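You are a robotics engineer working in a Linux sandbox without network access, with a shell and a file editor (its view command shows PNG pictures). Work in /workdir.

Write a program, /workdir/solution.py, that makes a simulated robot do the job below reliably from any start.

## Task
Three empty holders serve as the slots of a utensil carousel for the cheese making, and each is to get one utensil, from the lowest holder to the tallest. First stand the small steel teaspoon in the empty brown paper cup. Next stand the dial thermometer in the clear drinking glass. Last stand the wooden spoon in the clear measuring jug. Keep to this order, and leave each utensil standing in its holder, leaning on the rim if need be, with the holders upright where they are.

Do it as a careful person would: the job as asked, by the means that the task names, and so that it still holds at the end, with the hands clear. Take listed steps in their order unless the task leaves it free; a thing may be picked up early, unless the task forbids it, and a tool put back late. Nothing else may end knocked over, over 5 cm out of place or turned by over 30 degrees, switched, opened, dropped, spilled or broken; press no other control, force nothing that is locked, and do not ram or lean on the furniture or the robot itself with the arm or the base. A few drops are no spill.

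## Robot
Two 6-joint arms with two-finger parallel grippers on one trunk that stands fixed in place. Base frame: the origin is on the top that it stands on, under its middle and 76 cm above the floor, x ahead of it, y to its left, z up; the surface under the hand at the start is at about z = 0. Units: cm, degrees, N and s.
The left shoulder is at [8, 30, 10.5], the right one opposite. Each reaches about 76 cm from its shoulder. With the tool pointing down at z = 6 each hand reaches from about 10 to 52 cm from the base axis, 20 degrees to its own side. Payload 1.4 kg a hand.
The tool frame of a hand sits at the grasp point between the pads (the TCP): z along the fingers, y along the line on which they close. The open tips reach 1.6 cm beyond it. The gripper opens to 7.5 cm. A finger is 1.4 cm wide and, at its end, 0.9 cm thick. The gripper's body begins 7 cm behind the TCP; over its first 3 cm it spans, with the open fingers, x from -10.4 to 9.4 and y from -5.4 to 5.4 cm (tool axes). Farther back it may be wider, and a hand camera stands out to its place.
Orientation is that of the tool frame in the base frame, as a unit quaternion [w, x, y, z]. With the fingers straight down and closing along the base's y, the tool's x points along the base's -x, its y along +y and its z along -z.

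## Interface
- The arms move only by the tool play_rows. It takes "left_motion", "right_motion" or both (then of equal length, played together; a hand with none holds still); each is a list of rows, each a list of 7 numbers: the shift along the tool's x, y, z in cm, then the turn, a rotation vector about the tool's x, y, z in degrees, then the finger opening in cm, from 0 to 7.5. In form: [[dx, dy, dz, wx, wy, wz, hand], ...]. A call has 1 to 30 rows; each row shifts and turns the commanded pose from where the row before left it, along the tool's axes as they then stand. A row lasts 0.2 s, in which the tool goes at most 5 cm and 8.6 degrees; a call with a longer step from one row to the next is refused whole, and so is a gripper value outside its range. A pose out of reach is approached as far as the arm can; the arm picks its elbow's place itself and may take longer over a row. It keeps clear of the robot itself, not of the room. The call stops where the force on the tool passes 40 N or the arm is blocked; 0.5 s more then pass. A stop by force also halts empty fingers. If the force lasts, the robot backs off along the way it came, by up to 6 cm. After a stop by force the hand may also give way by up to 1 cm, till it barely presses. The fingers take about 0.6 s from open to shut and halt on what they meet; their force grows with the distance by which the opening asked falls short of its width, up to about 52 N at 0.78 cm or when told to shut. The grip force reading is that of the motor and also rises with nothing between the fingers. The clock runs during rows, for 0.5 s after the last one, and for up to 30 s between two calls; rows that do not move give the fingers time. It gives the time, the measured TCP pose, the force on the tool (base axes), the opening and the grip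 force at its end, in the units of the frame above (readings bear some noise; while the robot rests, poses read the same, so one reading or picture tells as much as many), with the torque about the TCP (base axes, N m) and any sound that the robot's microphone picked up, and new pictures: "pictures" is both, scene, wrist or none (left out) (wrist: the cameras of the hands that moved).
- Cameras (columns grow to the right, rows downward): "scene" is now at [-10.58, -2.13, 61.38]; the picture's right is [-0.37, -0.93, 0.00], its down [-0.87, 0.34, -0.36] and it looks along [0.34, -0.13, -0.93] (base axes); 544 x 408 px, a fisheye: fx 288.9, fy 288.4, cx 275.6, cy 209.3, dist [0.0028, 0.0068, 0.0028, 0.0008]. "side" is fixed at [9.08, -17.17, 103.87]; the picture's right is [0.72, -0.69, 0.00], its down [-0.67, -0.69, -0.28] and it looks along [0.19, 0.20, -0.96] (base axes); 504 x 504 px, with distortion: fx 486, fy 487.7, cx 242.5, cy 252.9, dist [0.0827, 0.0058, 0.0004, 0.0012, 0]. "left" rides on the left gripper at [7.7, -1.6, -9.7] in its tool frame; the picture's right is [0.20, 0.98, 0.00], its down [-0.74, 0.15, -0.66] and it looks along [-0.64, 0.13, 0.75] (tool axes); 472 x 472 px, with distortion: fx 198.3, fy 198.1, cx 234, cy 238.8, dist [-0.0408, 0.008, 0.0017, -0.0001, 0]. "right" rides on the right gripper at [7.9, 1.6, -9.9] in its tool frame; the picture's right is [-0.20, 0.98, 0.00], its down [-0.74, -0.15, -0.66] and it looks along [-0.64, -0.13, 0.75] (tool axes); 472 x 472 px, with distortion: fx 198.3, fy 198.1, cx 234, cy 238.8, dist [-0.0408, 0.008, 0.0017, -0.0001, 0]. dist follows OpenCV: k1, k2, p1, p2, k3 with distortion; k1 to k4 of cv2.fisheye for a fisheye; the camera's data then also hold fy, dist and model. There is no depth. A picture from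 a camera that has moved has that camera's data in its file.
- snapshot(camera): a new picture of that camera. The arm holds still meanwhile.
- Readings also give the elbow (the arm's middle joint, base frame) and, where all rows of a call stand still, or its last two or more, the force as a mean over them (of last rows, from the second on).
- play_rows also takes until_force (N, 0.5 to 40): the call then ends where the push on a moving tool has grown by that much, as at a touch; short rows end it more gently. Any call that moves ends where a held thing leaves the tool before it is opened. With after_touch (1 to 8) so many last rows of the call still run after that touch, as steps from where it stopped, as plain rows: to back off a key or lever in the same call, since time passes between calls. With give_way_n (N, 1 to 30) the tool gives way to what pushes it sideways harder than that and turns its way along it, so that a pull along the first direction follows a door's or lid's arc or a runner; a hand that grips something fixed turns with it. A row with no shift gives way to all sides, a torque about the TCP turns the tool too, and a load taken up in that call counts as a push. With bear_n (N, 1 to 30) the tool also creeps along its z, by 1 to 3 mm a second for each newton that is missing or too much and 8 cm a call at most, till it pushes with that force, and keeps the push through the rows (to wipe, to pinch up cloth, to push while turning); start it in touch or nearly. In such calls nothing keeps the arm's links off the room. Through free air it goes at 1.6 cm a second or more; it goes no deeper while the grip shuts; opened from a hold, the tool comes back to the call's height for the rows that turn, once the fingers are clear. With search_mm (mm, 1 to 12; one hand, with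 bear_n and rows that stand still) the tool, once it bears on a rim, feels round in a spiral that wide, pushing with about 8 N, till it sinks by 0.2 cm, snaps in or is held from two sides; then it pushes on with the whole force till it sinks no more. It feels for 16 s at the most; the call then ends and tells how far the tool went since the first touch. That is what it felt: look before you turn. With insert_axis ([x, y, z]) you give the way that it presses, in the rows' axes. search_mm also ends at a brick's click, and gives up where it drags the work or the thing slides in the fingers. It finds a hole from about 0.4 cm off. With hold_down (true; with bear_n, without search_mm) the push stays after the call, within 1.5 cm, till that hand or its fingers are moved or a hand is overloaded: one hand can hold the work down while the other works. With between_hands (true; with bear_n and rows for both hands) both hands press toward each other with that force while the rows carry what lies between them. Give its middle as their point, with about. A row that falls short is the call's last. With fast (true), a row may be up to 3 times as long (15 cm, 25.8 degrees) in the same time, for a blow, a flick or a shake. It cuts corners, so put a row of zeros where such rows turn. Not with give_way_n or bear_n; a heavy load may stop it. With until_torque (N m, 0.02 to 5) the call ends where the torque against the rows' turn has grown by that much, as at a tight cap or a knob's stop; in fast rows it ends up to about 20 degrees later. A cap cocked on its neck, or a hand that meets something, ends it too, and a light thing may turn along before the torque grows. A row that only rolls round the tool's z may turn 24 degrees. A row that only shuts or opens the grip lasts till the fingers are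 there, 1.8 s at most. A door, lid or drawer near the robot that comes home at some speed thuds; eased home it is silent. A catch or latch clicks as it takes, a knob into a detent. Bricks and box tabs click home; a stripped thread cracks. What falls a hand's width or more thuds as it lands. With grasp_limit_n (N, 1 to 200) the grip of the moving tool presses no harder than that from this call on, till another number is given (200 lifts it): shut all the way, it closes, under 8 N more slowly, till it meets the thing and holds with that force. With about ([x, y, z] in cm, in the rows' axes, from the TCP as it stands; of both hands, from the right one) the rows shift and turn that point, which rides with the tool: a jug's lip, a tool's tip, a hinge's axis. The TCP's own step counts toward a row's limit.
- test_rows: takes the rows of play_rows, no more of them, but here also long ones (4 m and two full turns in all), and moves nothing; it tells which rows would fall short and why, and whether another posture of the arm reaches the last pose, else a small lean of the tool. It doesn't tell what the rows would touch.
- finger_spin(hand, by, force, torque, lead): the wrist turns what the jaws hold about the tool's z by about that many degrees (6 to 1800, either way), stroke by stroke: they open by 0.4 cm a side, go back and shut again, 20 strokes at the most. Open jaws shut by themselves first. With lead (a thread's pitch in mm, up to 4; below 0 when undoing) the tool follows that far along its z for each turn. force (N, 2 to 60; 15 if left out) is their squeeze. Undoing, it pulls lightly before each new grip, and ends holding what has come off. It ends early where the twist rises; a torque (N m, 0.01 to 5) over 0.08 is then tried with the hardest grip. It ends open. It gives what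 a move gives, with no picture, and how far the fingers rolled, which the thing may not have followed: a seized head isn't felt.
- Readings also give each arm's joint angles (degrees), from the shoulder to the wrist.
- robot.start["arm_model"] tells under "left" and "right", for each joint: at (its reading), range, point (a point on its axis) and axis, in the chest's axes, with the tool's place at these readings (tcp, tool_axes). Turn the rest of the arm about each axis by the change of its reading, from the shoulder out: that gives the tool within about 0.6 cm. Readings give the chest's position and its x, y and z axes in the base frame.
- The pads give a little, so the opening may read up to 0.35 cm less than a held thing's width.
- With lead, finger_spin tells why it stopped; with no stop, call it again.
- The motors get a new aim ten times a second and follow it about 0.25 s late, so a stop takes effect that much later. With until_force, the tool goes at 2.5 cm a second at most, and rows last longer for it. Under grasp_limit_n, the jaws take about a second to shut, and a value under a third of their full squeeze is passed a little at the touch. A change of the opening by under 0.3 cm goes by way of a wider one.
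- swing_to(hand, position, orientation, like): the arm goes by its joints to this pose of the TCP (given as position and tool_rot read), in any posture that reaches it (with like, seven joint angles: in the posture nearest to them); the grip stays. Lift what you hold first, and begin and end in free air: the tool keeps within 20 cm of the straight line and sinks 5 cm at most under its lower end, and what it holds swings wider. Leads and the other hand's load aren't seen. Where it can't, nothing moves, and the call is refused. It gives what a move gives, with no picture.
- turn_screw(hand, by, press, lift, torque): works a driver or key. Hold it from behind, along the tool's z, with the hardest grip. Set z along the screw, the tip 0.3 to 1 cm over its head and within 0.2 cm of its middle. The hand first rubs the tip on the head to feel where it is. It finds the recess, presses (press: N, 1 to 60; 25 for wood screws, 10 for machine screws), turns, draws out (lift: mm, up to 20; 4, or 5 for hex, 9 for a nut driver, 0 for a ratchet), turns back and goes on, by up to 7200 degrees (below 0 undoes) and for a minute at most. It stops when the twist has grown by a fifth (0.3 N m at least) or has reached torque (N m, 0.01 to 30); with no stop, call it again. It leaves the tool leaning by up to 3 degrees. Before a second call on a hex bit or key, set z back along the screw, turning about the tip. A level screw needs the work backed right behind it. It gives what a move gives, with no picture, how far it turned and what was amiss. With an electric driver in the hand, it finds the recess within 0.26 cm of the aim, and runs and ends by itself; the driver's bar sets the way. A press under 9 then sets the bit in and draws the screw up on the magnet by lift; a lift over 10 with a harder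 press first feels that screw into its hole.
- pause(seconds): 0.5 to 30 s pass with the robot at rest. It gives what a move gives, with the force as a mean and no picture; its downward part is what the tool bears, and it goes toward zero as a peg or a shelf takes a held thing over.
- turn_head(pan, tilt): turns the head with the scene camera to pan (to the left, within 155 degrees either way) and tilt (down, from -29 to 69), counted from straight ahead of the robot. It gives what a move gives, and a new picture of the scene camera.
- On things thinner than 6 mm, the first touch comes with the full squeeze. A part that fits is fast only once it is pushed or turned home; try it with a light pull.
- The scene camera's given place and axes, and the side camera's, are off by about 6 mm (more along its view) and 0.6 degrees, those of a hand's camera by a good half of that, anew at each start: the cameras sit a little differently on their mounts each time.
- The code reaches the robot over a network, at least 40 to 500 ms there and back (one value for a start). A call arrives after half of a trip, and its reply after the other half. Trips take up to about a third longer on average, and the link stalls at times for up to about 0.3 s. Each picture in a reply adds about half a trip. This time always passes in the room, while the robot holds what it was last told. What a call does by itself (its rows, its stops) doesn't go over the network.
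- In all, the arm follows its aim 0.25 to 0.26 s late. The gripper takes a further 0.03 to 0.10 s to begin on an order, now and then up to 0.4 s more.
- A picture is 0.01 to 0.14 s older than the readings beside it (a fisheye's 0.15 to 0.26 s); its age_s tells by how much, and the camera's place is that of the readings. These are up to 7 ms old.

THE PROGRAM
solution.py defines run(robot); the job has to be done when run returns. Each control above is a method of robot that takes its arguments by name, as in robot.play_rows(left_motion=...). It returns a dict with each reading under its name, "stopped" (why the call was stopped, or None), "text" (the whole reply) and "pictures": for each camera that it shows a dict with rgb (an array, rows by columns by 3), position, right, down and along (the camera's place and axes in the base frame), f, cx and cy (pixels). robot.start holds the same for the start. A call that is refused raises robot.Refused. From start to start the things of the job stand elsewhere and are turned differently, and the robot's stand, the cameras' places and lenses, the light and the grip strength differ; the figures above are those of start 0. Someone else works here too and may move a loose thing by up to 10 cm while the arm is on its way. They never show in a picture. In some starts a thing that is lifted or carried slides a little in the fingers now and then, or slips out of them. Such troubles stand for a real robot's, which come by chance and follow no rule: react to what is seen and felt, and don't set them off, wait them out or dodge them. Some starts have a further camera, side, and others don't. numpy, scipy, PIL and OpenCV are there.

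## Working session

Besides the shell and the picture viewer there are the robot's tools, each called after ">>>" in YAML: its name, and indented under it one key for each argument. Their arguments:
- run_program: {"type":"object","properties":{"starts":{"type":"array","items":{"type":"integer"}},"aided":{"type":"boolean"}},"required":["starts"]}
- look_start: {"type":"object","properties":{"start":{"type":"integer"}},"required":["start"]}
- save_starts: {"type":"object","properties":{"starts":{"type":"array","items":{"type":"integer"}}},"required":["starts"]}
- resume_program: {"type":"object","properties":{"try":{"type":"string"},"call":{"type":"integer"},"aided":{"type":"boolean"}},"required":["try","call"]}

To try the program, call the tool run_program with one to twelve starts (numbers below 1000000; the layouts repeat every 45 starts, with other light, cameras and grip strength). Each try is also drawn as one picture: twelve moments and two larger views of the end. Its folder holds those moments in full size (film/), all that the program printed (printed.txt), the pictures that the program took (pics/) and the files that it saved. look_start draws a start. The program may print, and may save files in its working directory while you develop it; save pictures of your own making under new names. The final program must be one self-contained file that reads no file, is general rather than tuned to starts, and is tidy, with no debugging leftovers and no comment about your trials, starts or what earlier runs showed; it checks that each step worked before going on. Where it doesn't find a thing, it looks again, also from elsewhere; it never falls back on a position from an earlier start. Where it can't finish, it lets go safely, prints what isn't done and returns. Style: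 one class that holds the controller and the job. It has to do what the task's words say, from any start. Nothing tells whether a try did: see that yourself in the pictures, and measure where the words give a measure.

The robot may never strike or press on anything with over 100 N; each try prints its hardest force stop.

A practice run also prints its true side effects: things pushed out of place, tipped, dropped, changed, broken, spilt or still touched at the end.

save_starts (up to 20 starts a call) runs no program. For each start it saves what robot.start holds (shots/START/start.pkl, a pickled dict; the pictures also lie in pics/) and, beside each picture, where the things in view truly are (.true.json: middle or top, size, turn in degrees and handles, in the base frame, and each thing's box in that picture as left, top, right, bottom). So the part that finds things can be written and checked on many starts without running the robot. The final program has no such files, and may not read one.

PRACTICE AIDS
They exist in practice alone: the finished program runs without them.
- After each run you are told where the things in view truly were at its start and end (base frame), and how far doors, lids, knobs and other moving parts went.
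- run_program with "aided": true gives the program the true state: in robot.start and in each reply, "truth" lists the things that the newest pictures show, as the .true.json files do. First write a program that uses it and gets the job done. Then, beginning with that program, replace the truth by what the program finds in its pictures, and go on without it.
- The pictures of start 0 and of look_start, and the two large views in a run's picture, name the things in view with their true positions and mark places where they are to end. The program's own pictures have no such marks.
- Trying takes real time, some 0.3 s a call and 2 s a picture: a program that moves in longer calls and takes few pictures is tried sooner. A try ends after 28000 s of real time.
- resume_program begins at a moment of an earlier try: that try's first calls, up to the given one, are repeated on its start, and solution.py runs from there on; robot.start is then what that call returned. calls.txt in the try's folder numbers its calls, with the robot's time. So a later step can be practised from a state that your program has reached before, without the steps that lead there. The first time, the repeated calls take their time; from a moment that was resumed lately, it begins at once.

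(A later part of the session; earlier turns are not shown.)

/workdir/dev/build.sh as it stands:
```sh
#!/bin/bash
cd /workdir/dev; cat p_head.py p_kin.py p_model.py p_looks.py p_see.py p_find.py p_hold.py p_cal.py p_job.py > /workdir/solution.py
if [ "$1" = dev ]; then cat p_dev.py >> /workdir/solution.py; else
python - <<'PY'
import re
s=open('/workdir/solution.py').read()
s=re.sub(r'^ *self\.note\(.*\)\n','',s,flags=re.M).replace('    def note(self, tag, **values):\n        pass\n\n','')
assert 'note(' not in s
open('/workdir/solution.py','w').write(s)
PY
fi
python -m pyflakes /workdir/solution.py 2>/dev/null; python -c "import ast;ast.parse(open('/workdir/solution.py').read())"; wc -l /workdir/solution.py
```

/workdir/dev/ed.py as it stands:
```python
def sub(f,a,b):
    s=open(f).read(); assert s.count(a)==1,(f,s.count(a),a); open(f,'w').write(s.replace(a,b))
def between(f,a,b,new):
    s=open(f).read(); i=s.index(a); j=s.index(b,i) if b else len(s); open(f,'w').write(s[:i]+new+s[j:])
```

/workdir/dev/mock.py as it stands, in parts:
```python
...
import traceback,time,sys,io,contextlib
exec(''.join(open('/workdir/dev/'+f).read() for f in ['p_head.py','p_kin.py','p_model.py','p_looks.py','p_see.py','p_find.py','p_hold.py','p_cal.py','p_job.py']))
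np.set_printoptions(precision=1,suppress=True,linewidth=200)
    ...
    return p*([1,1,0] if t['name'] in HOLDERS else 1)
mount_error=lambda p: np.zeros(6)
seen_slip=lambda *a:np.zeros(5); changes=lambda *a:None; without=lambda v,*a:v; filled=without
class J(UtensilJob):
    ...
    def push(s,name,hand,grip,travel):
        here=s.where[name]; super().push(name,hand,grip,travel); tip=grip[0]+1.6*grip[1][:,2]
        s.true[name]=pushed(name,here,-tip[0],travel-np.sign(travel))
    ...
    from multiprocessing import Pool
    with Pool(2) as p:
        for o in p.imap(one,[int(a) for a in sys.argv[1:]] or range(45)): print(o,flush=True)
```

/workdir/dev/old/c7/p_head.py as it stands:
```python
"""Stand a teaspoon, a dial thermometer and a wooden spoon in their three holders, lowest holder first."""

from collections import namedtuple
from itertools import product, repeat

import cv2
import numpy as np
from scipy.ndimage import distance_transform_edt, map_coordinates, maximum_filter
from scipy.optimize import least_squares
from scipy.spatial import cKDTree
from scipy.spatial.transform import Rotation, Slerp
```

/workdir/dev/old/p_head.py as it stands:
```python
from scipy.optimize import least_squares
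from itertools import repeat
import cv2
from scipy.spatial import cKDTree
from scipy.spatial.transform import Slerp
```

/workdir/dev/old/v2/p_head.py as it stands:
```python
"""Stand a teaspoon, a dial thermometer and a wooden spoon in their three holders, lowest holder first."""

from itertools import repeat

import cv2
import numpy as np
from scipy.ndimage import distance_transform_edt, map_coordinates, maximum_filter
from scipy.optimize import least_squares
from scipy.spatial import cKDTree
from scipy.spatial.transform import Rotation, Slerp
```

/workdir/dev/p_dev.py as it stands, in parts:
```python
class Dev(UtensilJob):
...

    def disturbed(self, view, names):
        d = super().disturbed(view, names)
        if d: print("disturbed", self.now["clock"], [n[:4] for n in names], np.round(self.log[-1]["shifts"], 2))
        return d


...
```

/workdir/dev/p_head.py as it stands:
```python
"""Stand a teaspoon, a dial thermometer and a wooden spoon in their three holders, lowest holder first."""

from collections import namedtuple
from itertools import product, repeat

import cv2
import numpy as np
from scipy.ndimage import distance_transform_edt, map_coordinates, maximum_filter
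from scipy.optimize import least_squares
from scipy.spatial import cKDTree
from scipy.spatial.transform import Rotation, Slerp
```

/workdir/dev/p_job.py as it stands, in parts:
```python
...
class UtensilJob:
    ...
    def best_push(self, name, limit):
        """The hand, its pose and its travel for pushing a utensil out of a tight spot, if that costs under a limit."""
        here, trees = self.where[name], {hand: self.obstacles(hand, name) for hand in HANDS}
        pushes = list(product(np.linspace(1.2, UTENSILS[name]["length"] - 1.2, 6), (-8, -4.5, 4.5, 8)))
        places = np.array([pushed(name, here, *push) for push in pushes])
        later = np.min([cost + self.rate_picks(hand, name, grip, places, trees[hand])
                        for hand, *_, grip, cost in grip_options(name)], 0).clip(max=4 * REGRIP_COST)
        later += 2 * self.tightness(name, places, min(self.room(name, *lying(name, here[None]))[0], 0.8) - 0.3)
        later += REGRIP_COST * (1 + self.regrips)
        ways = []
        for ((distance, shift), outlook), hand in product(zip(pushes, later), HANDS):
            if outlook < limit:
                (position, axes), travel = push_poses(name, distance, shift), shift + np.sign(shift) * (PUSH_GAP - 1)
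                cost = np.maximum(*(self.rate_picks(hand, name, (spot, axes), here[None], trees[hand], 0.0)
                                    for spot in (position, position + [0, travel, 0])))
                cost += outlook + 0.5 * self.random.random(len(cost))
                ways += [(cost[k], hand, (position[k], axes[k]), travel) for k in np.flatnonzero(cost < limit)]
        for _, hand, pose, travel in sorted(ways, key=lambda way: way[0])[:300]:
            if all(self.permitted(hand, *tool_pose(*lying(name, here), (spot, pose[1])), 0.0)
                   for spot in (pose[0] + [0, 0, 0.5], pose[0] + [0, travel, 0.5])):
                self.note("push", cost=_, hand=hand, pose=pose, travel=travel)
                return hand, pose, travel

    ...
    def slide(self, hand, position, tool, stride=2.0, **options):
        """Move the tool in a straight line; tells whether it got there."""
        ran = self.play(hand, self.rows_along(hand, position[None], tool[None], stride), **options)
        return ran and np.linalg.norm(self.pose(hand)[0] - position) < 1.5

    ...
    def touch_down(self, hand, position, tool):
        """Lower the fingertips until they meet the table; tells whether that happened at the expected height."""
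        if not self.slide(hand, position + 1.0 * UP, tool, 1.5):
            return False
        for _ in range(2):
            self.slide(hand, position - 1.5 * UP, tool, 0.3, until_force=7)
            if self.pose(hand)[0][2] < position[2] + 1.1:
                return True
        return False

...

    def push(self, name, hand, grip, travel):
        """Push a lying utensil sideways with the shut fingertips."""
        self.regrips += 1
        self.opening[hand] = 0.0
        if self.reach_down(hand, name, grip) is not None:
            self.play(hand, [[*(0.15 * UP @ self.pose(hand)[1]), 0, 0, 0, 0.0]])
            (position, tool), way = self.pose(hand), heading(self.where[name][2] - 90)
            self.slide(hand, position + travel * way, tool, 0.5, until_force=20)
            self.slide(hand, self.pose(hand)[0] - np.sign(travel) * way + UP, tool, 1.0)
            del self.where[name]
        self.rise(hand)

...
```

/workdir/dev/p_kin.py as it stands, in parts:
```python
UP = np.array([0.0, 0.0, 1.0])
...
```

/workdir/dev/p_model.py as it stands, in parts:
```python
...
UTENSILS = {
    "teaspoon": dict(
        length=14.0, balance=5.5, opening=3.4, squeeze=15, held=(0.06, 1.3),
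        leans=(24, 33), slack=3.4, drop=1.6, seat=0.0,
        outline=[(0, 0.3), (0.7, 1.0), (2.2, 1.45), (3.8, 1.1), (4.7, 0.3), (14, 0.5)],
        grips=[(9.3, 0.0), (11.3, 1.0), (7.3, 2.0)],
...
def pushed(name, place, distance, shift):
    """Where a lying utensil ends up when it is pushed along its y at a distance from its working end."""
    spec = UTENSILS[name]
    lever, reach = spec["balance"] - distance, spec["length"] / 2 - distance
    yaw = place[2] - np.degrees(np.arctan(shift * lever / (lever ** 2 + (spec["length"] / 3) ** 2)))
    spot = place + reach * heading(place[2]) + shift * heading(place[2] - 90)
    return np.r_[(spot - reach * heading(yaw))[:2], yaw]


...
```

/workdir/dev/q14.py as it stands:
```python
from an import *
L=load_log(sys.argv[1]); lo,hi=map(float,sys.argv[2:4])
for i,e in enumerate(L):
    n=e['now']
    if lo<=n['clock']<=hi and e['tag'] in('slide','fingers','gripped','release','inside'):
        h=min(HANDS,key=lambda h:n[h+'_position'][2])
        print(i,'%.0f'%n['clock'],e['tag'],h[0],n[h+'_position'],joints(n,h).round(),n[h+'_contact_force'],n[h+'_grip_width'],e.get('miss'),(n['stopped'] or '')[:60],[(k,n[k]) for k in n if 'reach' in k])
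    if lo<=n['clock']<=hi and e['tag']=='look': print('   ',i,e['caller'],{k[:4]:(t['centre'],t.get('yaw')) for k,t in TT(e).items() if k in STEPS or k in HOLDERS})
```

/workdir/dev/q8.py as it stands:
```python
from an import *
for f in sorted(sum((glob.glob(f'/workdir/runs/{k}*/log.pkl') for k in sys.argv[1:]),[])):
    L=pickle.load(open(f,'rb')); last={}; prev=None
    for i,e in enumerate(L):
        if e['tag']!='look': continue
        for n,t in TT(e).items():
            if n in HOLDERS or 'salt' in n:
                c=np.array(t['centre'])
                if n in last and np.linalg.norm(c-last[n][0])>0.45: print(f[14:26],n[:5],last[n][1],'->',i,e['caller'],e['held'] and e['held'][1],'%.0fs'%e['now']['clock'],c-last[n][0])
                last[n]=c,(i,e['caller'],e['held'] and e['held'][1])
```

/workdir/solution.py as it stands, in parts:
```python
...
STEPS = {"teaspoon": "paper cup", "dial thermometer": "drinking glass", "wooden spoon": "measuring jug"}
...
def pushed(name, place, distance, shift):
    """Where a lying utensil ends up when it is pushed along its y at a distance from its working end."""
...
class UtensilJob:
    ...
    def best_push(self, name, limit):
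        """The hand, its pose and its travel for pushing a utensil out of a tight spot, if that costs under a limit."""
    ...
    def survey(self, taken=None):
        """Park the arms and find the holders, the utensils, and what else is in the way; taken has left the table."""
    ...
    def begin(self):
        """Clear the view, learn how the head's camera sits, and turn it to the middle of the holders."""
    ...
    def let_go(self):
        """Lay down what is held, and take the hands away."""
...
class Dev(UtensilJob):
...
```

```bash
cd /workdir/dev; export OMP_NUM_THREADS=1 OPENBLAS_NUM_THREADS=1; sed -i 's/with Pool(2) as p:/with Pool(int(os.environ.get("NP",2))) as p:/' mock.py; (NP=1 nohup python mock.py $(seq 1000 1065) > /tmp/mock_tight.txt 2>&1 &) ; python - <<'EOF'
from ed import *
sub('p_dev.py','''    def disturbed(self''','''    def push(self, name, hand, grip, travel):
        print("PUSH", self.now["clock"], name, hand, np.round(self.where[name]), np.round(grip[0], 1), travel)
        super().push(name, hand, grip, travel)

    def disturbed(self''')
EOF
./build.sh dev
```

```text
1523 /workdir/solution.py
```

>>> run_program:
  starts: [160,161,157,205]
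  aided: true

```text
start 160: the program ran to its end; ended at 370 s after 383 calls; force stops 0; side effects: none; picture: runs/039_start160/film.png
truly, at the start (base frame, cm): teaspoon middle [5.9, -15.3, 0.7], turned 116.0 degrees; paper cup middle [27.0, -18.0, 4.0], turned -90.0 degrees; dial thermometer middle [28.5, -0.4, 0.6], turned -90.0 degrees; drinking glass middle [41.4, 0.9, 5.6], turned 21.0 degrees; wooden spoon middle [6.0, 12.3, 0.8], turned 180.0 degrees; measuring jug middle [41.4, 19.5, 7.3], turned 99.0 degrees; dough scraper middle [42.7, -27.4, 0.6], turned 90.0 degrees; dough scraper middle [41.1, -23.2, 0.9], turned -93.0 degrees; paper cup of salt middle [28.1, -34.7, 4.0], turned 10.0 degrees; ricotta basket middle [42.0, 38.5, 3.6], turned -90.0 degrees; egg middle [61.1, -36.5, 3.3], turned 23.0 degrees; hob minus button middle [39.6, -52.7, 3.8], slid to -0.0 (shut 0.0, open 0.2); hob plus button middle [35.6, -52.7, 3.8], slid to -0.0 (shut 0.0, open 0.2); paper cup of eggs middle [63.3, -37.8, 3.7], turned -70.0 degrees; ricotta basket middle [55.0, 39.0, 3.6], turned -73.0 degrees; ladle middle [21.5, 62.0, 4.4], turned -88.0 degrees
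truly, at the end (base frame, cm): teaspoon middle [26.0, -19.5, 5.7], turned 77.0 degrees; paper cup middle [27.0, -18.0, 4.0], turned -90.0 degrees; dial thermometer middle [45.4, 0.9, 11.1], turned -179.0 degrees; drinking glass middle [41.4, 0.9, 5.6], turned 21.0 degrees; wooden spoon middle [42.4, 13.7, 12.5], turned 97.0 degrees; measuring jug middle [41.4, 19.5, 7.3], turned 99.0 degrees
truly, parts that move: hob minus button slides from 0 (shut) to 2 (open) mm: -0 at the start, -0 to -0 on the way, -0 at the end; hob plus button slides from 0 (shut) to 2 (open) mm: -0 at the start, -0 to -0 on the way, -0 at the end; hob power button slides from 0 (shut) to 2 (open) mm: -0 at the start, -0 to -0 on the way, -0 at the end; dial turns from 0 (shut) to 355 (open) degrees: 0 at the start, 0 to 0 on the way, 0 at the end
PUSH 31.9 teaspoon left [  6. -15. 116.] [-3.5 -2.3 -1.3] 9.0
clock 369.8 cpu 143

start 161: the program ran to its end; ended at 516 s after 222 calls; force stops 0; side effects: none; picture: runs/039_start161/film.png
truly, at the start (base frame, cm): teaspoon middle [18.0, 7.7, 0.7], turned -87.0 degrees; paper cup middle [32.0, 12.0, 4.0], turned -90.0 degrees; dial thermometer middle [33.5, 29.6, 0.6], turned -90.0 degrees; drinking glass middle [46.2, 25.2, 5.6], turned -82.0 degrees; wooden spoon middle [11.4, 47.2, 0.8], turned 37.0 degrees; measuring jug middle [37.0, 51.8, 7.3], turned 90.0 degrees; hob plus button middle [40.6, -22.7, 3.8], slid to -0.0 (shut 0.0, open 0.2); hob minus button middle [44.6, -22.7, 3.8], slid to -0.0 (shut 0.0, open 0.2); steel dish middle [27.7, -21.5, 1.6], turned -90.0 degrees; skimmer middle [28.8, -34.6, 2.0], turned -86.0 degrees; paper cup of salt middle [33.1, -4.7, 4.0], turned 10.0 degrees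; hob power button middle [59.0, -22.7, 3.8], slid to -0.0 (shut 0.0, open 0.2); dough scraper middle [46.1, 6.8, 0.9], turned -93.0 degrees; stock pot middle [49.8, -43.1, 13.6], turned -90.0 degrees; induction hob middle [49.8, -40.5, 3.0], turned -90.0 degrees; dough scraper middle [47.7, 2.6, 0.6], turned 90.0 degrees
truly, at the end (base frame, cm): teaspoon middle [31.3, 9.6, 6.0], turned 77.0 degrees; paper cup middle [32.0, 12.0, 4.0], turned -90.0 degrees; dial thermometer middle [47.0, 21.4, 11.2], turned 102.0 degrees; drinking glass middle [46.2, 25.2, 5.6], turned -82.0 degrees; wooden spoon middle [36.9, 45.7, 12.5], turned 93.0 degrees; measuring jug middle [37.3, 51.6, 7.3], turned 87.0 degrees
truly, parts that move: hob plus button slides from 0 (shut) to 2 (open) mm: -0 at the start, -0 to -0 on the way, -0 at the end; hob minus button slides from 0 (shut) to 2 (open) mm: -0 at the start, -0 to -0 on the way, -0 at the end; hob power button slides from 0 (shut) to 2 (open) mm: -0 at the start, -0 to -0 on the way, -0 at the end
disturbed 245.2 ['pape', 'drin', 'meas', 'dial'] [0.13 0.07 0.03 0.91]
clock 515.6 cpu 211

start 157: the program ran to its end; ended at 487 s after 235 calls; force stops 1, the hardest at 40 N; side effects: none; picture: runs/039_start157/film.png
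truly, at the start (base frame, cm): teaspoon middle [14.2, -5.0, 0.7], turned 132.0 degrees; paper cup middle [32.0, -18.0, 4.0], turned -90.0 degrees; dial thermometer middle [33.5, -0.4, 0.6], turned -90.0 degrees; drinking glass middle [46.4, -6.5, 5.6], turned 40.0 degrees; wooden spoon middle [20.2, 21.4, 0.8], turned 96.0 degrees; measuring jug middle [46.2, 12.4, 7.3], turned 104.0 degrees; paper cup of salt middle [33.1, -34.7, 4.0], turned 10.0 degrees; ricotta basket middle [47.0, 38.5, 3.6], turned -90.0 degrees; dough scraper middle [47.7, -27.4, 0.6], turned 90.0 degrees; dough scraper middle [46.1, -23.2, 0.9], turned -93.0 degrees; ricotta basket middle [60.0, 39.0, 3.6], turned -73.0 degrees; hob plus button middle [40.6, -52.7, 3.8], slid to -0.0 (shut 0.0, open 0.2); hob minus button middle [44.6, -52.7, 3.8], slid to -0.0 (shut 0.0, open 0.2); steel dish middle [27.7, -51.5, 1.6], turned -90.0 degrees; egg middle [66.1, -36.5, 3.3], turned 23.0 degrees; ladle middle [26.5, 62.0, 4.4], turned -88.0 degrees
truly, at the end (base frame, cm): teaspoon middle [31.6, -19.6, 5.6], turned 110.0 degrees; paper cup middle [32.0, -18.0, 4.0], turned -90.0 degrees; dial thermometer middle [47.2, -9.4, 11.1], turned 117.0 degrees; drinking glass middle [45.8, -5.6, 5.6], turned 44.0 degrees; wooden spoon middle [47.6, 6.6, 12.5], turned 110.0 degrees; measuring jug middle [46.2, 12.4, 7.3], turned 104.0 degrees
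truly, parts that move: hob plus button slides from 0 (shut) to 2 (open) mm: -0 at the start, -0 to -0 on the way, -0 at the end; hob minus button slides from 0 (shut) to 2 (open) mm: -0 at the start, -0 to -0 on the way, -0 at the end
STOP 147.0  teaspoon 3.42
STOP 194.3  the force on the tool passed its limit  None 0.41
STOP 409.4  wooden spoon 3.97
clock 486.8 cpu 184

start 205: the program ran to its end; ended at 347 s after 342 calls; force stops 0; side effects: none; picture: runs/039_start205/film.png
truly, at the start (base frame, cm): teaspoon middle [5.9, -15.3, 0.7], turned 116.0 degrees; paper cup middle [27.0, -18.0, 4.0], turned -90.0 degrees; dial thermometer middle [28.5, -0.4, 0.6], turned -90.0 degrees; drinking glass middle [41.4, 0.9, 5.6], turned 21.0 degrees; wooden spoon middle [6.0, 12.3, 0.8], turned 180.0 degrees; measuring jug middle [41.4, 19.5, 7.3], turned 99.0 degrees; dough scraper middle [42.7, -27.4, 0.6], turned 90.0 degrees; dough scraper middle [41.1, -23.2, 0.9], turned -93.0 degrees; paper cup of salt middle [28.1, -34.7, 4.0], turned 10.0 degrees; ricotta basket middle [42.0, 38.5, 3.6], turned -90.0 degrees; egg middle [61.1, -36.5, 3.3], turned 23.0 degrees; hob minus button middle [39.6, -52.7, 3.8], slid to -0.0 (shut 0.0, open 0.2); hob plus button middle [35.6, -52.7, 3.8], slid to -0.0 (shut 0.0, open 0.2); paper cup of eggs middle [63.3, -37.8, 3.7], turned -70.0 degrees; ricotta basket middle [55.0, 39.0, 3.6], turned -73.0 degrees; ladle middle [21.5, 62.0, 4.4], turned -88.0 degrees
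truly, at the end (base frame, cm): teaspoon middle [25.7, -19.9, 5.9], turned 65.0 degrees; paper cup middle [27.0, -18.0, 4.0], turned -90.0 degrees; dial thermometer middle [45.3, 1.5, 11.2], turned -174.0 degrees; drinking glass middle [41.4, 0.9, 5.6], turned 21.0 degrees; wooden spoon middle [42.3, 13.7, 12.5], turned 101.0 degrees; measuring jug middle [41.4, 19.5, 7.3], turned 99.0 degrees
truly, parts that move: hob minus button slides from 0 (shut) to 2 (open) mm: -0 at the start, -0 to -0 on the way, -0 at the end; hob plus button slides from 0 (shut) to 2 (open) mm: -0 at the start, -0 to -0 on the way, -0 at the end; hob power button slides from 0 (shut) to 2 (open) mm: -0 at the start, -0 to -0 on the way, -0 at the end; dial turns from 0 (shut) to 355 (open) degrees: 0 at the start, 0 to 0 on the way, 0 at the end
PUSH 32.2 teaspoon right [  6. -15. 116.] [-6.1 -2.6 -1.3] 9.0
STOP 269.2  wooden spoon 3.99
clock 347.0 cpu 146
```

```bash
cd /workdir/dev; export OMP_NUM_THREADS=1; python an.py 160 0 130 | cut -c1-200; python an.py 205 20 130 | cut -c1-200; python an.py 157 160 400 | cut -c1-220; python q14.py 157 188 200 | cut -c1-260; python q8.py 039; cat /tmp/mock_tight.txt
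```

```text
 s0.1/0 s0.1/0
2 13 begin
3 14 clear_ pap 1.18(0.1) dri 0.76(0.4) mea 1.04(0.3) woo 1.09(0.3) dia 0.94(0.2) tea 0.78(0.1)
10 32 clear_ pap 1.14(0.1) dri 0.90(0.4) mea 1.01(0.4) woo 1.10(0.1) dia 1.06(0.2) tea 0.78(0.1) | cinf (inf 0.0 inf)
19 74 come_d sh0.01,0.03,0.02,0.02 s0.2/0
22 78 come_d sh0.01,0.02,0.03,-0.00 lu 0.81 a-0.1 l1.1 y0 s0.1/1
26 83 come_d sh0.03,0.03,0.03,0.01 lu 0.87 a0.1 l0.1 y3 s0.2/0 s0.3/0 T!2.3/1
32 90 reach_ sh0.01 T0.2/1 s0.2/0 s0.2/0
37 107 clear_ pap 1.16(0.1) dri 0.90(0.4) mea 1.00(0.4) woo 1.08(0.2) dia 1.05(0.2) tea 1.13(0.2) | c5.7 (0.0 0.0 5.7)
45 120 come_d sh0.16,0.00,0.01,0.00 s0.1/0
48 124 come_d sh0.08,0.01,0.01,0.07 lu 0.84 a-1.0 l-0.6 y1 s0.2/1
52 128 come_d sh0.08,0.02,0.02,0.05 lu 0.59 a-1.2 l0.2 y-1

10 32 clear_ pap 1.11(0.1) dri 1.07(0.4) mea 1.06(0.2) woo 1.09(0.8) dia 1.11(0.0) tea 0.82(0.2) | cinf (inf 0.0 inf)
19 64 come_d sh0.03,0.02,0.03,0.04 s0.3/1
22 68 come_d sh0.05,0.05,0.04,-0.00 lu 0.99 a-0.6 l0.1 y-3 s0.2/1
26 74 come_d sh0.00,0.05,0.01,0.00 lu 0.68 a-0.5 l0.0 y0 s0.1/0 s0.2/0 T!1.7/1
32 81 reach_ sh0.00 T0.2/1 s0.3/1 s0.1/0
37 96 clear_ pap 1.10(0.1) dri 1.09(0.4) mea 1.06(0.2) woo 1.04(0.4) dia 1.12(0.0) tea 0.83(0.0) | c4.4 (0.0 0.0 4.4)
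45 108 come_d sh0.10,0.03,0.00,0.04 s0.3/0
48 113 come_d sh0.03,0.02,0.03,0.01 lu 1.03 a-0.5 l-0.5 y1 s0.2/0
52 118 come_d sh0.04,0.04,0.01,0.09 lu 0.97 a-0.3 l0.1 y0 s0.2/0 s0.1/0 T!2.2/0
58 124 reach_ sh0.12 GRIP l teas w0.64 d[-0.   0.   0.6] s0.5/0

79 173 come_d sh0.05,0.02,0.02,0.21 s0.2/1
82 178 come_d sh0.03,0.06,0.03,0.10 lu 1.03 a-1.3 l0.5 y0 s0.2/0
86 182 come_d sh0.02,0.05,0.03,0.08 lu 1.11 a-1.2 l-0.2 y0 s0.1/1 s0.1/0 T!1.6/0
92 190 reach_ sh-0.01 GRIP r teas w0.44 d[-0.5 -0.9  0.1] s0.3/1 s0.1/0
103 206 come_d w0.23 tiperr [-3.3  1.4  4.2] sh0.19,0.03,0.03 s0.2/0
108 210 come_d w0.23 tiperr [-1.3  0.7  1.6] sh0.05,0.06,0.03 s0.1/0
113 213 come_d w0.23 tiperr [-1.1  0.7  1.2] sh0.02,0.03,0.04 s0.1/0 T!2.2/0 s0.2/0
122 226 clear_ pap 1.13(0.1) dri 1.22(0.1) mea 1.02(0.1) STAND 0.1 az-21/12.0 z[-0.3, 1.8] woo 0.98(0.9) dia 1.17(0.2) tea 1.05(0.2) | c0.7 (0.2 0.0 0.7)
131 245 come_d sh0.05,0.02,0.00,-0.02 s0.3/0
134 250 come_d sh0.05,0.02,0.01,-0.00 lu 0.76 a-0.7 l-2.9 y2 s0.1/1
138 256 come_d sh0.02,0.03,0.02,0.03 lu 1.05 a-1.6 l0.4 y-3 s0.1/1 s0.2/0 T!2.3/0
144 263 reach_ sh-0.25 GRIP l teas w0.21 d[ 0.1 -0.8  0.7] s0.8/2 s0.2/0 i0.1
155 278 aim w0.21 tiperr [ 0.3 -1.  -1.1] SLIP 0.0 [ 0.1 -0.5  0.4  3.3 -0.4] sh0.07,0.34,0.02 s0.3/0 s0.3/0 T0.1/1 IN d[-0.  -0.1  0.1]
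166 286 set_in w0.21 tiperr [ 0.3 -1.5 -0.4] sh0.12 s0.1/0
171 296 clear_ pap 1.06(0.1) dri 1.23(0.1) mea 1.01(0.1) STAND 4.4 az95/110.0 z[0.3, 11.0] woo 1.00(0.9) dia 1.15(0.1) tea 0.33 | c1.7 (0.0 0.0 1.7)
180 309 come_d sh0.04,0.35,0.17,-0.00 s0.3/0
183 314 come_d sh0.03,0.21,0.17,0.01 lu 1.23 a1.2 l0.5 y1 s0.2/0
187 320 come_d sh0.05,0.12,0.09,-0.00 lu 1.12 a1.1 l0.1 y0 s0.1/0 s0.2/0 T!1.6/0
193 328 reach_ sh0.02 GRIP r dial w0.24 d[-0.5 -0.  -0.1] s0.6/1 s0.1/0 i1.5
204 343 aim w0.24 tiperr [ 0.1 -1.  -1.3] SLIP 0.0 [-0.2 -0.4 -0.4  3.6 -0.4] sh0.08,0.03,0.03 s0.4/1 s0.3/0 T0.6/2 IN d[-0.2  0.4 -0.9]
215 353 set_in w0.24 tiperr [-0.4 -1.6 -0.6] sh0.25 s0.2/1
220 362 clear_ pap 1.04(0.0) dri 1.25(0.2) mea 1.04(0.1) STAND 11.7 az115/117.0 z[-0.3, 22.5] woo 1.02(1.3) dia 0.36 tea 0.33 | c0.3 (0.0 0.0 0.3)
229 380 come_d sh0.01,0.02,0.05,0.04 s0.2/1
232 387 come_d sh0.01,0.04,0.03,0.04 lu 0.97 a-1.5 l-0.5 y0 s0.2/0
236 392 come_d sh0.00,0.04,0.02,0.02 lu 0.84 a-1.6 l0.1 y0 s0.1/0 s0.1/0 T!1.4/0
91 189 slide r [17.53, -12.86, 1.75] [ 75.  -3. 135.  52.   9. -68.] [-0.3, -0.9, 1.1] 3.42 [0.  0.  1.6] stopped in row 6 (right hand): the force on the tool changed []
    92 reach_down {'teas': ([16.1, -11.4, 0.7], 142.0), 'pape': ([32.0, -18.0, 4.0], -90.0), 'dial': ([33.5, -0.4, 0.6], -90.0), 'drin': ([46.4, -6.5, 5.6], 40.0), 'wood': ([20.2, 21.4, 0.8], 96.0), 'meas': ([46.2, 12.4, 7.3], 104.0)}
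94 194 fingers r [17.01, -13.8, 1.8] [ 75.  -3. 135.  54.   8. -67.] [-1.5, 1.0, 4.0] 0.41 None stopped in row 1 (right hand): the force on the tool passed  []
95 195 fingers r [17.01, -13.79, 1.81] [ 75.  -3. 135.  54.   8. -67.] [-0.7, 1.9, 5.6] 0.44 None  []
96 195 gripped r [17.01, -13.79, 1.81] [ 75.  -3. 135.  54.   8. -67.] [-0.7, 1.9, 5.6] 0.44 None  []
98 197 slide r [17.43, -12.81, 5.45] [ 75.  -7. 129.  61.   9. -67.] [-0.7, 1.6, -0.9] 0.23 [-0.1  0.1 -0.2]  []
100 199 slide r [17.36, -12.75, 18.46] [ 75. -25. 113.  77.   9. -67.] [0.0, 1.0, 0.5] 0.23 [-0.1  0.1 -0. ]  []
039_start157 drink (204, 'aim', 'dial thermometer') -> 215 set_in dial thermometer 353s [-0.6  0.9  0. ]
1000 m4 31s  | c6.2 LAY | c0.2 l10 | c0.7 r18 | c0.7 l22 t11  
1001 m4 11s  | c0.4 l9 | c6.5 l17 | c2.2 r18 t14  
1002 m4 58s  | c8.9 LAY | c0.0 l10 | c0.7 r18 | c0.7 l22 t77  
1003 m4 44s  | c2.2 r10 | c7.7 LAY | c0.6 r18 | c0.2 l19 t0  
1004 m4 30s  | c8.6 PUSH5.4 | c0.8 r10 | c1.7 l16 | c0.2 l19 t2  
1005 m4 23s  | c6.0 r10 | c1.7 l16 | c0.2 l19 t0  
1006 m5 40s  | c17.6 PUSH4.7 | c6.7 LAY | c0.2 r10 | c0.7 r18 | c0.2 l19 t9  
1007 m5 38s  | c0.4 l9 | c15.1 PUSH8.9 | c1.2 r16 | c0.2 l19 t2  
1008 m4 30s  | c4.4 LAY | c0.2 r10 | c8.2 PUSH5.7 | c0.8 r16 | c2.6 r18 t15  
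1009 m4 46s  | c4.4 LAY | c0.2 r10 | c9.8 PUSH6.7 | c6.8 LAY | c0.2 r16 | c2.4 r18 t24  
1010 m4 30s  | c0.4 l9 | c8.3 PUSH5.1 | c0.8 r17 | c0.2 l19 t47  
1011 m4 46s  | c0.4 l9 | c10.4 PUSH4.8 | c6.4 LAY | c0.1 r17 | c0.2 l19 t47  
1012 m4 34s  | c10.6 PUSH3.4 | c2.7 r10 | c0.7 r16 | c0.2 l19 t22  
1013 m4 23s  | c0.2 r10 | c5.8 r17 | c0.2 l19 t17  
1014 m4 41s  | c6.4 LAY | c0.0 r10 | c0.1 r17 | c3.7 l18 t91  
1015 m4 33s  | c8.5 PUSH3.9 | c0.2 r10 | c0.5 r18 | c2.3 r18 t43  
1016 m4 40s  | c0.4 l9 | c13.3 PUSH6.6 | c0.7 r17 | c0.3 l19 t7  
1017 m5 50s  | c9.2 PUSH3.9 | c0.4 l9 | c0.2 r16 | c3.3 LAY | c0.2 l19 t113  
1018 m5 59s  | cinf PUSH11.0 | c8.2 PUSH7.8 | c0.6 r10 | c0.2 r16 | c3.3 LAY | c0.2 l19 t193  
1019 m5 43s  | c7.5 PUSH4.9 | c6.7 LAY | c0.2 l10 | c3.6 LAY | c0.1 r18 | c0.2 l19 t8  
1020 m4 28s  | c3.8 LAY | c0.2 r10 | c8.8 LAY | c0.2 r17 | c1.8 r19 t22  
1021 m5 21s  | c0.2 r10 | c7.6 LAY | c0.2 r17 | c2.8 l22 t40  
1022 m1 25s  | c6.4 LAY | c0.1 r10 | c3.5 LAY | c0.0 r17 | c0.2 l19 t202  
1023 m4 17s  | c10.0 PUSH5.3 | c0.4 r10 | c0.5 r18 | c0.2 l19 t65  
1024 m7 21s  | c4.2 LAY | c0.2 r10 | c6.8 LAY | c0.5 r17 | c0.7 l19 t11  
1025 m7 14s  | c8.4 PUSH4.0 | c0.2 r10 | c2.3 r16 | c0.2 l19 t16  
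```

```bash
cd /workdir/dev; cat > x11.py <<'EOF'


def run(robot):
    import pickle
    job = Dev(robot)
    job.begin(); job.survey()
    for name in list(STEPS) * 2:
        here = job.where[name]
        way = job.best_push(name, 30)
        if way is None: print("none", name); continue
        hand, grip, travel = way
        tip = grip[0] + 1.6 * grip[1][:, 2]
        guess = pushed(name, here, -tip[0], travel - np.sign(travel))
        job.push(name, *way); job.survey()
        print("   predicted", np.round(guess), "found", np.round(job.where[name]))
    job.let_go()
    for e in job.log: e.pop("pictures", None)
    pickle.dump(job.log, open("log.pkl", "wb"))
EOF
./build.sh dev; cat x11.py >> ../solution.py
```

```text
1523 /workdir/solution.py
```

>>> run_program:
  starts: [0,3,16]
  aided: true

```text
start 0: the program ran to its end; ended at 280 s after 120 calls; force stops 0; side effects: none; picture: runs/040_start0/film.png
truly, at the start (base frame, cm): teaspoon middle [10.0, -9.9, 0.7], turned 56.0 degrees; paper cup middle [29.7, -16.7, 4.0], turned 24.0 degrees; dial thermometer middle [31.9, 15.3, 0.6], turned 85.0 degrees; drinking glass middle [45.0, -9.2, 5.6], turned -170.0 degrees; wooden spoon middle [21.4, 8.0, 0.8], turned -100.0 degrees; measuring jug middle [45.1, 10.3, 7.3], turned 98.0 degrees; paper cup of salt middle [33.1, -34.7, 4.0], turned 10.0 degrees; dough scraper middle [47.7, -27.4, 0.6], turned 90.0 degrees; ricotta basket middle [47.0, 38.5, 3.6], turned -90.0 degrees; dough scraper middle [46.1, -23.2, 0.9], turned -93.0 degrees; ricotta basket middle [60.0, 39.0, 3.6], turned -73.0 degrees; hob plus button middle [40.6, -52.7, 3.8], slid to -0.0 (shut 0.0, open 0.2); hob minus button middle [44.6, -52.7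, 3.8], slid to -0.0 (shut 0.0, open 0.2); steel dish middle [27.7, -51.5, 1.6], turned -90.0 degrees; ladle middle [26.5, 62.0, 4.4], turned -88.0 degrees; hob power button middle [59.0, -52.7, 3.8], slid to -0.0 (shut 0.0, open 0.2)
truly, at the end (base frame, cm): teaspoon middle [14.3, -11.0, 0.7], turned -5.0 degrees; paper cup middle [29.7, -16.7, 4.0], turned 24.0 degrees; dial thermometer middle [30.8, 15.4, 0.6], turned 92.0 degrees; drinking glass middle [45.0, -9.2, 5.6], turned -170.0 degrees; wooden spoon middle [16.0, 9.2, 0.8], turned -96.0 degrees; measuring jug middle [45.1, 10.3, 7.3], turned 98.0 degrees
truly, parts that move: hob plus button slides from 0 (shut) to 2 (open) mm: -0 at the start, -0 to -0 on the way, -0 at the end; hob minus button slides from 0 (shut) to 2 (open) mm: -0 at the start, -0 to -0 on the way, -0 at the end; hob power button slides from 0 (shut) to 2 (open) mm: -0 at the start, -0 to -0 on the way, -0 at the end
PUSH 24.3 teaspoon left [ 10. -10.  56.] [-3.3 -2.9 -1.3] 9.0
   predicted [ 15. -13.  24.] found [ 15. -13.  16.]
PUSH 66.4 dial thermometer left [32. 15. 84.] [-0.6  1.6 -1.3] -5.5
   predicted [30. 16. 96.] found [30. 15. 96.]
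PUSH 107.0 wooden spoon left [ 22.   8. 260.] [-12.8  -1.9  -1.3] 5.5
   predicted [ 17.   9. 260.] found [ 18.   8. 248.]
PUSH 150.2 teaspoon left [ 15. -13.  17.] [-12.2   1.9  -1.3] -5.5
   predicted [ 14. -11.  -7.] found [ 14. -11. 356.]
PUSH 192.9 dial thermometer left [30. 15. 96.] [-0.6 -2.8 -1.3] 5.5
   predicted [32. 16. 84.] found [31. 15. 91.]
PUSH 236.3 wooden spoon right [ 18.   9. 248.] [-22.4  -2.5  -1.3] 5.5
   predicted [ 16.  10. 261.] found [ 16.   9. 264.]

start 3: the program ran to its end; ended at 285 s after 114 calls; force stops 0; side effects: none; picture: runs/040_start3/film.png
truly, at the start (base frame, cm): teaspoon middle [21.8, -7.5, 0.7], turned 105.0 degrees; paper cup middle [35.5, -20.0, 4.0], turned -179.0 degrees; dial thermometer middle [38.5, -0.4, 0.6], turned -90.0 degrees; drinking glass middle [48.9, -3.3, 5.6], turned -13.0 degrees; wooden spoon middle [27.0, 22.3, 0.8], turned 88.0 degrees; measuring jug middle [50.0, 17.1, 7.3], turned 93.0 degrees; paper cup of salt middle [38.1, -34.7, 4.0], turned 10.0 degrees; dough scraper middle [52.7, -27.4, 0.6], turned 90.0 degrees; ricotta basket middle [52.0, 38.5, 3.6], turned -90.0 degrees; dough scraper middle [51.1, -23.2, 0.9], turned -93.0 degrees; hob plus button middle [45.6, -52.7, 3.8], slid to -0.0 (shut 0.0, open 0.2); steel dish middle [32.7, -51.5, 1.6], turned -90.0 degrees; hob minus button middle [49.6, -52.7, 3.8], slid to -0.0 (shut 0.0, open 0.2); ladle middle [31.5, 62.0, 4.4], turned -88.0 degrees; ricotta basket middle [65.0, 39.0, 3.6], turned -73.0 degrees; egg middle [71.1, -36.5, 3.3], turned 23.0 degrees
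truly, at the end (base frame, cm): teaspoon middle [14.8, -6.2, 0.7], turned 39.0 degrees; paper cup middle [35.5, -20.0, 4.0], turned -179.0 degrees; dial thermometer middle [31.9, 1.7, 0.6], turned -134.0 degrees; drinking glass middle [48.9, -3.3, 5.6], turned -13.0 degrees; wooden spoon middle [24.5, 22.2, 0.8], turned 71.0 degrees; measuring jug middle [50.0, 17.1, 7.3], turned 93.0 degrees
truly, parts that move: hob plus button slides from 0 (shut) to 2 (open) mm: -0 at the start, -0 to -0 on the way, -0 at the end; hob minus button slides from 0 (shut) to 2 (open) mm: -0 at the start, -0 to -0 on the way, -0 at the end
PUSH 23.5 teaspoon left [ 22.  -7. 104.] [-7.3  2.4 -1.3] -5.5
   predicted [18. -8. 82.] found [18. -8. 70.]
PUSH 65.3 dial thermometer left [ 39.  -0. 269.] [-10.6  -1.6  -1.3] 5.5
   predicted [ 35.  -0. 254.] found [ 35.   0. 246.]
PUSH 108.5 wooden spoon left [27. 22. 86.] [-28.1   1.9  -1.3] -9.0
   predicted [23. 22. 67.] found [24. 22. 70.]
PUSH 152.2 teaspoon left [18. -8. 71.] [-7.6  1.8 -1.3] -5.5
   predicted [14. -6. 48.] found [15. -6. 41.]
PUSH 194.3 dial thermometer right [ 35.  -0. 246.] [-14.1  -2.2  -1.3] 5.5
   predicted [ 30.   2. 235.] found [ 32.   2. 226.]
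PUSH 240.8 wooden spoon right [24. 23. 70.] [-17.9  -2.3  -1.3] 5.5
   predicted [28. 21. 81.] found [24. 22. 71.]

start 16: the program ran to its end; ended at 329 s after 117 calls; force stops 0; side effects: none; picture: runs/040_start16/film.png
truly, at the start (base frame, cm): teaspoon middle [23.0, -17.2, 0.7], turned -45.0 degrees; paper cup middle [37.0, -13.0, 4.0], turned -90.0 degrees; dial thermometer middle [38.5, 4.6, 0.6], turned -90.0 degrees; drinking glass middle [51.7, 3.1, 5.6], turned -5.0 degrees; wooden spoon middle [24.2, 15.3, 0.8], turned 57.0 degrees; measuring jug middle [48.0, 18.5, 7.3], turned -90.0 degrees; paper cup of salt middle [38.1, -29.7, 4.0], turned 10.0 degrees; dough scraper middle [52.7, -22.4, 0.6], turned 90.0 degrees; hob plus button middle [45.6, -47.7, 3.8], slid to -0.0 (shut 0.0, open 0.2); steel dish middle [32.7, -46.5, 1.6], turned -90.0 degrees; ricotta basket middle [52.0, 43.5, 3.6], turned -90.0 degrees; hob minus button middle [49.6, -47.7, 3.8], slid to -0.0 (shut 0.0, open 0.2); dough scraper middle [51.1, -18.2, 0.9], turned -93.0 degrees; skimmer middle [33.8, -59.6, 2.0], turned -86.0 degrees; ricotta basket middle [65.0, 44.0, 3.6], turned -73.0 degrees; hob power button middle [64.0, -47.7, 3.8], slid to -0.0 (shut 0.0, open 0.2)
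truly, at the end (base frame, cm): teaspoon middle [23.0, -17.5, 0.7], turned -49.0 degrees; paper cup middle [37.0, -13.0, 4.0], turned -90.0 degrees; dial thermometer middle [35.7, 3.6, 0.6], turned -107.0 degrees; drinking glass middle [51.7, 3.1, 5.6], turned -5.0 degrees; wooden spoon middle [26.5, 12.9, 0.8], turned 40.0 degrees; measuring jug middle [48.0, 18.5, 7.3], turned -90.0 degrees
truly, parts that move: hob plus button slides from 0 (shut) to 2 (open) mm: -0 at the start, -0 to -0 on the way, -0 at the end; hob minus button slides from 0 (shut) to 2 (open) mm: -0 at the start, -0 to -0 on the way, -0 at the end; hob power button slides from 0 (shut) to 2 (open) mm: -0 at the start, -0 to -0 on the way, -0 at the end
PUSH 28.5 teaspoon left [ 23. -17. 316.] [-13.4  -3.1  -1.3] 5.5
   predicted [ 21. -18. 340.] found [ 23. -17. 320.]
PUSH 76.2 dial thermometer left [ 38.   4. 270.] [-10.6  -1.6  -1.3] 9.0
   predicted [ 31.   4. 244.] found [ 32.   5. 232.]
PUSH 126.1 wooden spoon left [24. 15. 58.] [-28.1  -3.1  -1.3] 5.5
   predicted [26. 14. 69.] found [30. 11. 64.]
PUSH 175.9 teaspoon left [ 23. -17. 320.] [-13.6   2.5  -1.3] -5.5
   predicted [ 24. -15. 297.] found [ 23. -17. 312.]
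PUSH 224.6 dial thermometer right [ 32.   6. 232.] [-13.6   2.2  -1.3] -5.5
   predicted [ 36.   3. 243.] found [ 36.   4. 252.]
PUSH 278.1 wooden spoon right [29. 11. 62.] [-18.    2.5  -1.3] -5.5
   predicted [26. 13. 51.] found [27. 13. 40.]
```

```bash
cd /workdir/dev; python an.py 040_start3 235 290 | cut -c1-200; python q14.py 040_start3 255 280 | cut -c1-230;  python q14.py 040_start16 55 70 | cut -c1-230; tail -n +27 /tmp/mock_tight.txt
```

```text
140 241 clear_ pap 0.99(0.1) dri 1.08(0.2) mea 0.97(0.1) woo 1.01(0.5) dia 1.10(0.2) tea 1.17(0.1)
148 256 come_d sh0.00,0.01,0.01,0.07 s0.6/1
151 262 come_d sh0.02,0.03,0.01,0.04 lu 1.22 a2.4 l0.9 y2 s0.4/0
155 268 come_d sh0.02,0.03,0.02,0.02 lu 1.24 a2.6 l0.7 y1 s0.3/0 s0.2/0 T!2.8/0 T!2.7/0 s0.3/0
163 285 clear_ pap 1.00(0.1) dri 1.08(0.2) mea 0.97(0.1) woo 0.99(0.9) dia 1.10(0.2) tea 1.16(0.2)
    148 come_down {'teas': ([14.8, -6.2, 0.7], 39.0), 'pape': ([35.5, -20.0, 4.0], -179.0), 'dial': ([31.9, 1.7, 0.6], -134.0), 'drin': ([48.9, -3.3, 5.6], -13.0), 'wood': ([24.5, 22.2, 0.8], 71.0), 'meas': ([50.0, 17.1, 7.3], 93.
150 261 slide r [21.23, 20.83, 11.75] [ 75.  49.  38.  72.  -8. -69.] [-0.6, -3.2, -1.1] 0.0 [0.1 0.2 0.5]  []
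    151 come_down {'teas': ([14.8, -6.2, 0.7], 39.0), 'pape': ([35.5, -20.0, 4.0], -179.0), 'dial': ([31.9, 1.7, 0.6], -134.0), 'drin': ([48.9, -3.3, 5.6], -13.0), 'wood': ([24.5, 22.2, 0.8], 71.0), 'meas': ([50.0, 17.1, 7.3], 93.
154 267 slide r [20.42, 20.43, 5.54] [ 76.  49.  51.  64.  -8. -70.] [0.9, 3.7, 0.8] 0.0 [ 0.  -0.3 -0.2]  []
    155 come_down {'teas': ([14.8, -6.2, 0.7], 39.0), 'pape': ([35.5, -20.0, 4.0], -179.0), 'dial': ([31.9, 1.7, 0.6], -134.0), 'drin': ([48.9, -3.3, 5.6], -13.0), 'wood': ([24.5, 22.2, 0.8], 71.0), 'meas': ([50.0, 17.1, 7.3], 93.
158 272 slide r [19.96, 21.12, 5.76] [ 77.  50.  49.  65.  -8. -70.] [-2.2, -6.9, -2.1] 0.0 [0.2 0.2 0. ]  []
159 274 slide r [19.63, 20.9, 2.83] [ 77.  62.  31.  77.  -8. -70.] [-0.1, -6.7, 0.4] 0.0 [-0.2 -0.   0.1]  []
160 275 slide r [19.62, 20.92, 3.03] [ 77.  62.  31.  77.  -8. -70.] [-0.4, -5.9, -0.2] 0.0 [-0.2  0.   2.8] stopped in row 3 (right hand): the force on the tool changed []
161 276 slide r [19.59, 20.85, 2.94] [ 77.  63.  30.  78.  -8. -70.] [-2.0, -5.0, -1.0] 0.0 [-0.2 -0.1  2.7] stopped in row 3 (right hand): the force on the tool changed []
162 278 slide r [19.52, 21.1, 18.34] [ 77.  38.  45.  67.  -8. -70.] [-1.0, -2.3, -3.3] 0.0 [-0.1  0.2 -0.2]  []
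29 56 slide l [22.65, -7.77, 3.12] [-68.  12. 120.  19.  11.  78.] [-0.1, -0.4, 2.1] 0.01 [-0.   0.1  0.3]  []
30 59 slide l [22.49, -8.03, 1.58] [-68.  14. 121.  15.  11.  78.] [-1.4, 3.6, 0.3] 0.01 [-0.2 -0.1  1.2] stopped in row 8 (left hand): the force on the tool changed  []
    31 reach_down {'teas': ([23.0, -17.2, 0.7], -45.0), 'pape': ([37.0, -13.0, 4.0], -90.0), 'dial': ([38.5, 4.6, 0.6], -90.0), 'drin': ([51.7, 3.1, 5.6], -5.0), 'wood': ([24.2, 15.3, 0.8], 57.0), 'meas': ([48.0, 18.5, 7.3], -90.0
33 65 slide l [18.77, -12.19, 1.97] [-76.  18. 114.  16.   7.  71.] [-0.9, 5.1, 0.7] 0.01 [ 0.  -0.1  0.2]  []
34 67 slide l [19.54, -11.47, 2.67] [-75.  17. 114.  18.   7.  72.] [0.7, -3.1, -0.4] 0.01 [ 0.1 -0.  -0.3]  []
35 70 slide l [19.45, -11.49, 18.46] [-75.  11.  85.  53.   7.  72.] [0.5, 1.8, -0.4] 0.01 [-0.1 -0.  -0. ]  []
1026 m7 22s  | c6.9 LAY | c0.0 r10 | c2.3 r16 | c0.2 l19 t96  
1027 m4 26s  | cinf PUSH4.8 | c6.6 LAY | c0.2 l10 | c2.1 r16 | c0.3 l19 t71  
1028 m4 10s  | c0.8 l10 | c5.3 r17 | c0.3 l19 t19  
1029 m6 19s  | c0.6 r9 | c6.2 LAY | c0.0 r16 | c1.5 l18 t0  
1030 m2 29s  | cinf PUSH5.8 | c6.9 LAY | c0.2 l10 | c2.5 r16 | c1.1 l22 t29  
1031 m4 25s  | cinf PUSH3.7 | c0.3 r10 | c0.6 r17 | c0.3 l19 t194  
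1032 m4 33s  | cinf PUSH4.2 | c5.7 r10 | c8.0 PUSH4.6 | c1.7 r16 | c0.3 l19 t183  
1033 m4 29s  | cinf PUSH4.2 | c5.7 r10 | c0.5 r17 | c0.3 l19 t181  
1034 m4 45s  | cinf PUSH4.2 | c5.7 r10 | c8.0 LAY | c0.2 l16 | c0.3 l19 t181  
1035 m4 21s  | cinf PUSH4.2 | c5.7 r10 | c0.6 r17 | c0.2 l19 t136  
1036 m4 23s  | cinf PUSH8.6 | c8.3 l9 | c0.6 r17 | c0.3 l19 t148  
1037 m4 28s  | cinf PUSH4.2 | c5.7 r10 | c3.3 r17 | c0.3 l19 t181  
1038 m4 22s  | cinf PUSH4.2 | c5.7 r10 | c0.6 r17 | c0.3 l19 t181  
1039 m4 34s  | c0.3 r10 | c13.5 PUSH12.6 | c0.3 r16 | c2.2 r18 t33  
1040 m4 37s  | c5.8 LAY | c0.0 r10 | c0.1 r17 | c2.2 r18 t64  
1041 m4 36s  | c8.3 PUSH5.7 | c0.4 r10 | c0.1 r17 | c2.2 r18 t60  
1042 m-2 16s  | c6.6 LAY | c0.2 l10 | c1.9 r17 | c0.2 l19 t123 ['begin', 'rise', 'slide'] [ 0 
1043 m-2 17s  | c6.5 LAY | c0.2 l10 | c1.9 r17 | c0.2 l19 t92 ['begin', 'rise', 'slide'] [ 0 
1044 m2 11s  | c0.8 l9 | c9.3 LAY | c0.2 r17 | c0.2 l19 t0  
```

```bash
cd /workdir/dev; python - <<'EOF'
from ed import *
sub('p_model.py','(spec["length"] / 3) ** 2','(spec["length"] / 4) ** 2')
f='p_job.py'
sub(f,'np.linspace(1.2, UTENSILS[name]["length"] - 1.2, 6), (-8, -4.5, 4.5, 8)','np.linspace(2.0, UTENSILS[name]["length"] - 2.5, 6), (-8, -4.5, 4.5, 8)')
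sub(f,'''        for _ in range(2):
            self.slide(hand, position - 1.5 * UP, tool, 0.3, until_force=7)''','''        for force in (7, 12):
            self.slide(hand, position - 1.5 * UP, tool, 0.3, until_force=force)''')
EOF
export OMP_NUM_THREADS=1 OPENBLAS_NUM_THREADS=1
sed 's/^mount_error=lambda/_go=grip_options; grip_options=lambda n,tight=False: [] if tight else _go(n)\nmount_error=lambda/' mock.py > mock_nt.py; (NP=1 nohup python mock_nt.py $(seq 1000 1065) > /tmp/mock_nt.txt 2>&1 &); sleep 570; tail -n +46 /tmp/mock_tight.txt
```

```text
1045 m2 41s  | c8.7 PUSH4.2 | c6.1 r9 | c3.6 LAY | c0.2 r17 | c0.2 l19 t2  
1046 m5 7s  | c0.6 l9 | c6.7 l16 | c0.2 l19 t0  
1047 m5 16s  | c0.6 l9 | c7.9 PUSH6.7 | c0.7 l16 | c0.2 l19 t2  
1048 m5 16s  | c0.2 l10 | c7.8 PUSH7.7 | c0.2 l16 | c0.2 l19 t2  
1049 m5 23s  | c10.0 PUSH3.8 | c2.9 l9 | c0.4 l17 | c0.2 l19 t2  
1050 m5 10s  | c0.2 l10 | c7.8 PUSH6.8 | c1.2 l18 | c0.2 l19 t2  
1051 m4 26s  | c8.8 PUSH3.7 | c1.2 r9 | c3.9 LAY | c0.2 r17 | c0.2 l19 t18  
1052 m4 20s  | c2.1 r12 | c8.3 PUSH6.7 | c0.7 r17 | c0.2 l19 t2  
1053 m4 20s  | cinf PUSH16.3 | c7.6 PUSH7.4 | c1.8 r9 | c0.4 r17 | c0.2 l19 t6  
1054 m4 22s  | c6.7 LAY | c0.0 r10 | c0.4 r17 | c0.2 l19 t115  
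1055 m4 20s  | c4.6 LAY | c0.3 r10 | c1.8 r17 | c0.2 l19 t488  
1056 m4 18s  | c3.9 LAY | c0.1 r10 | c9.1 LAY | c0.0 l16 | c0.2 l19 t10  
1057 m3 20s  | c0.2 r10 | c11.7 LAY | c0.0 r16 | c0.3 l19 t0  
1058 m4 22s  | c0.4 l9 | c8.6 PUSH7.6 | c3.5 l16 | c0.2 l19 t30  
1059 m4 28s  | c5.8 LAY | c0.0 r10 | c0.7 r17 | c1.9 r19 t109  
1060 m4 14s  | c0.4 r10 | c7.8 PUSH3.4 | c0.6 l18 | c0.2 l19 t2  
1061 m4 22s  | c6.4 LAY | c0.2 l10 | c0.9 l18 | c0.2 l19 t2  
1062 m4 19s  | c0.2 r10 | c8.2 PUSH5.0 | c0.1 r17 | c0.2 l19 t2  
1063 m4 23s  | c8.0 PUSH6.0 | c0.4 r10 | c4.7 LAY | c0.5 l17 | c0.2 l19 t2  
1064 m4 20s  | c5.9 LAY | c0.2 r10 | c1.4 r16 | c0.8 r19 t247  
1065 m4 35s  | c6.1 LAY | c0.0 r10 | c1.4 r16 | c0.8 r19 t62  
```

```bash
cd /workdir/dev; python - <<'EOF'
from ed import *
sub('p_dev.py','''        pickle.dump(job.log, open("log.pkl", "wb"))''','''        for e in job.log:
            if "pictures" in e and e["caller"] in ("come_down", "other_views"): e["pictures"] = {k: v for k, v in e["pictures"].items() if k == "scene"}
        pickle.dump(job.log, open("log.pkl", "wb"))''')
EOF
./build.sh dev
```

```text
1525 /workdir/solution.py
```

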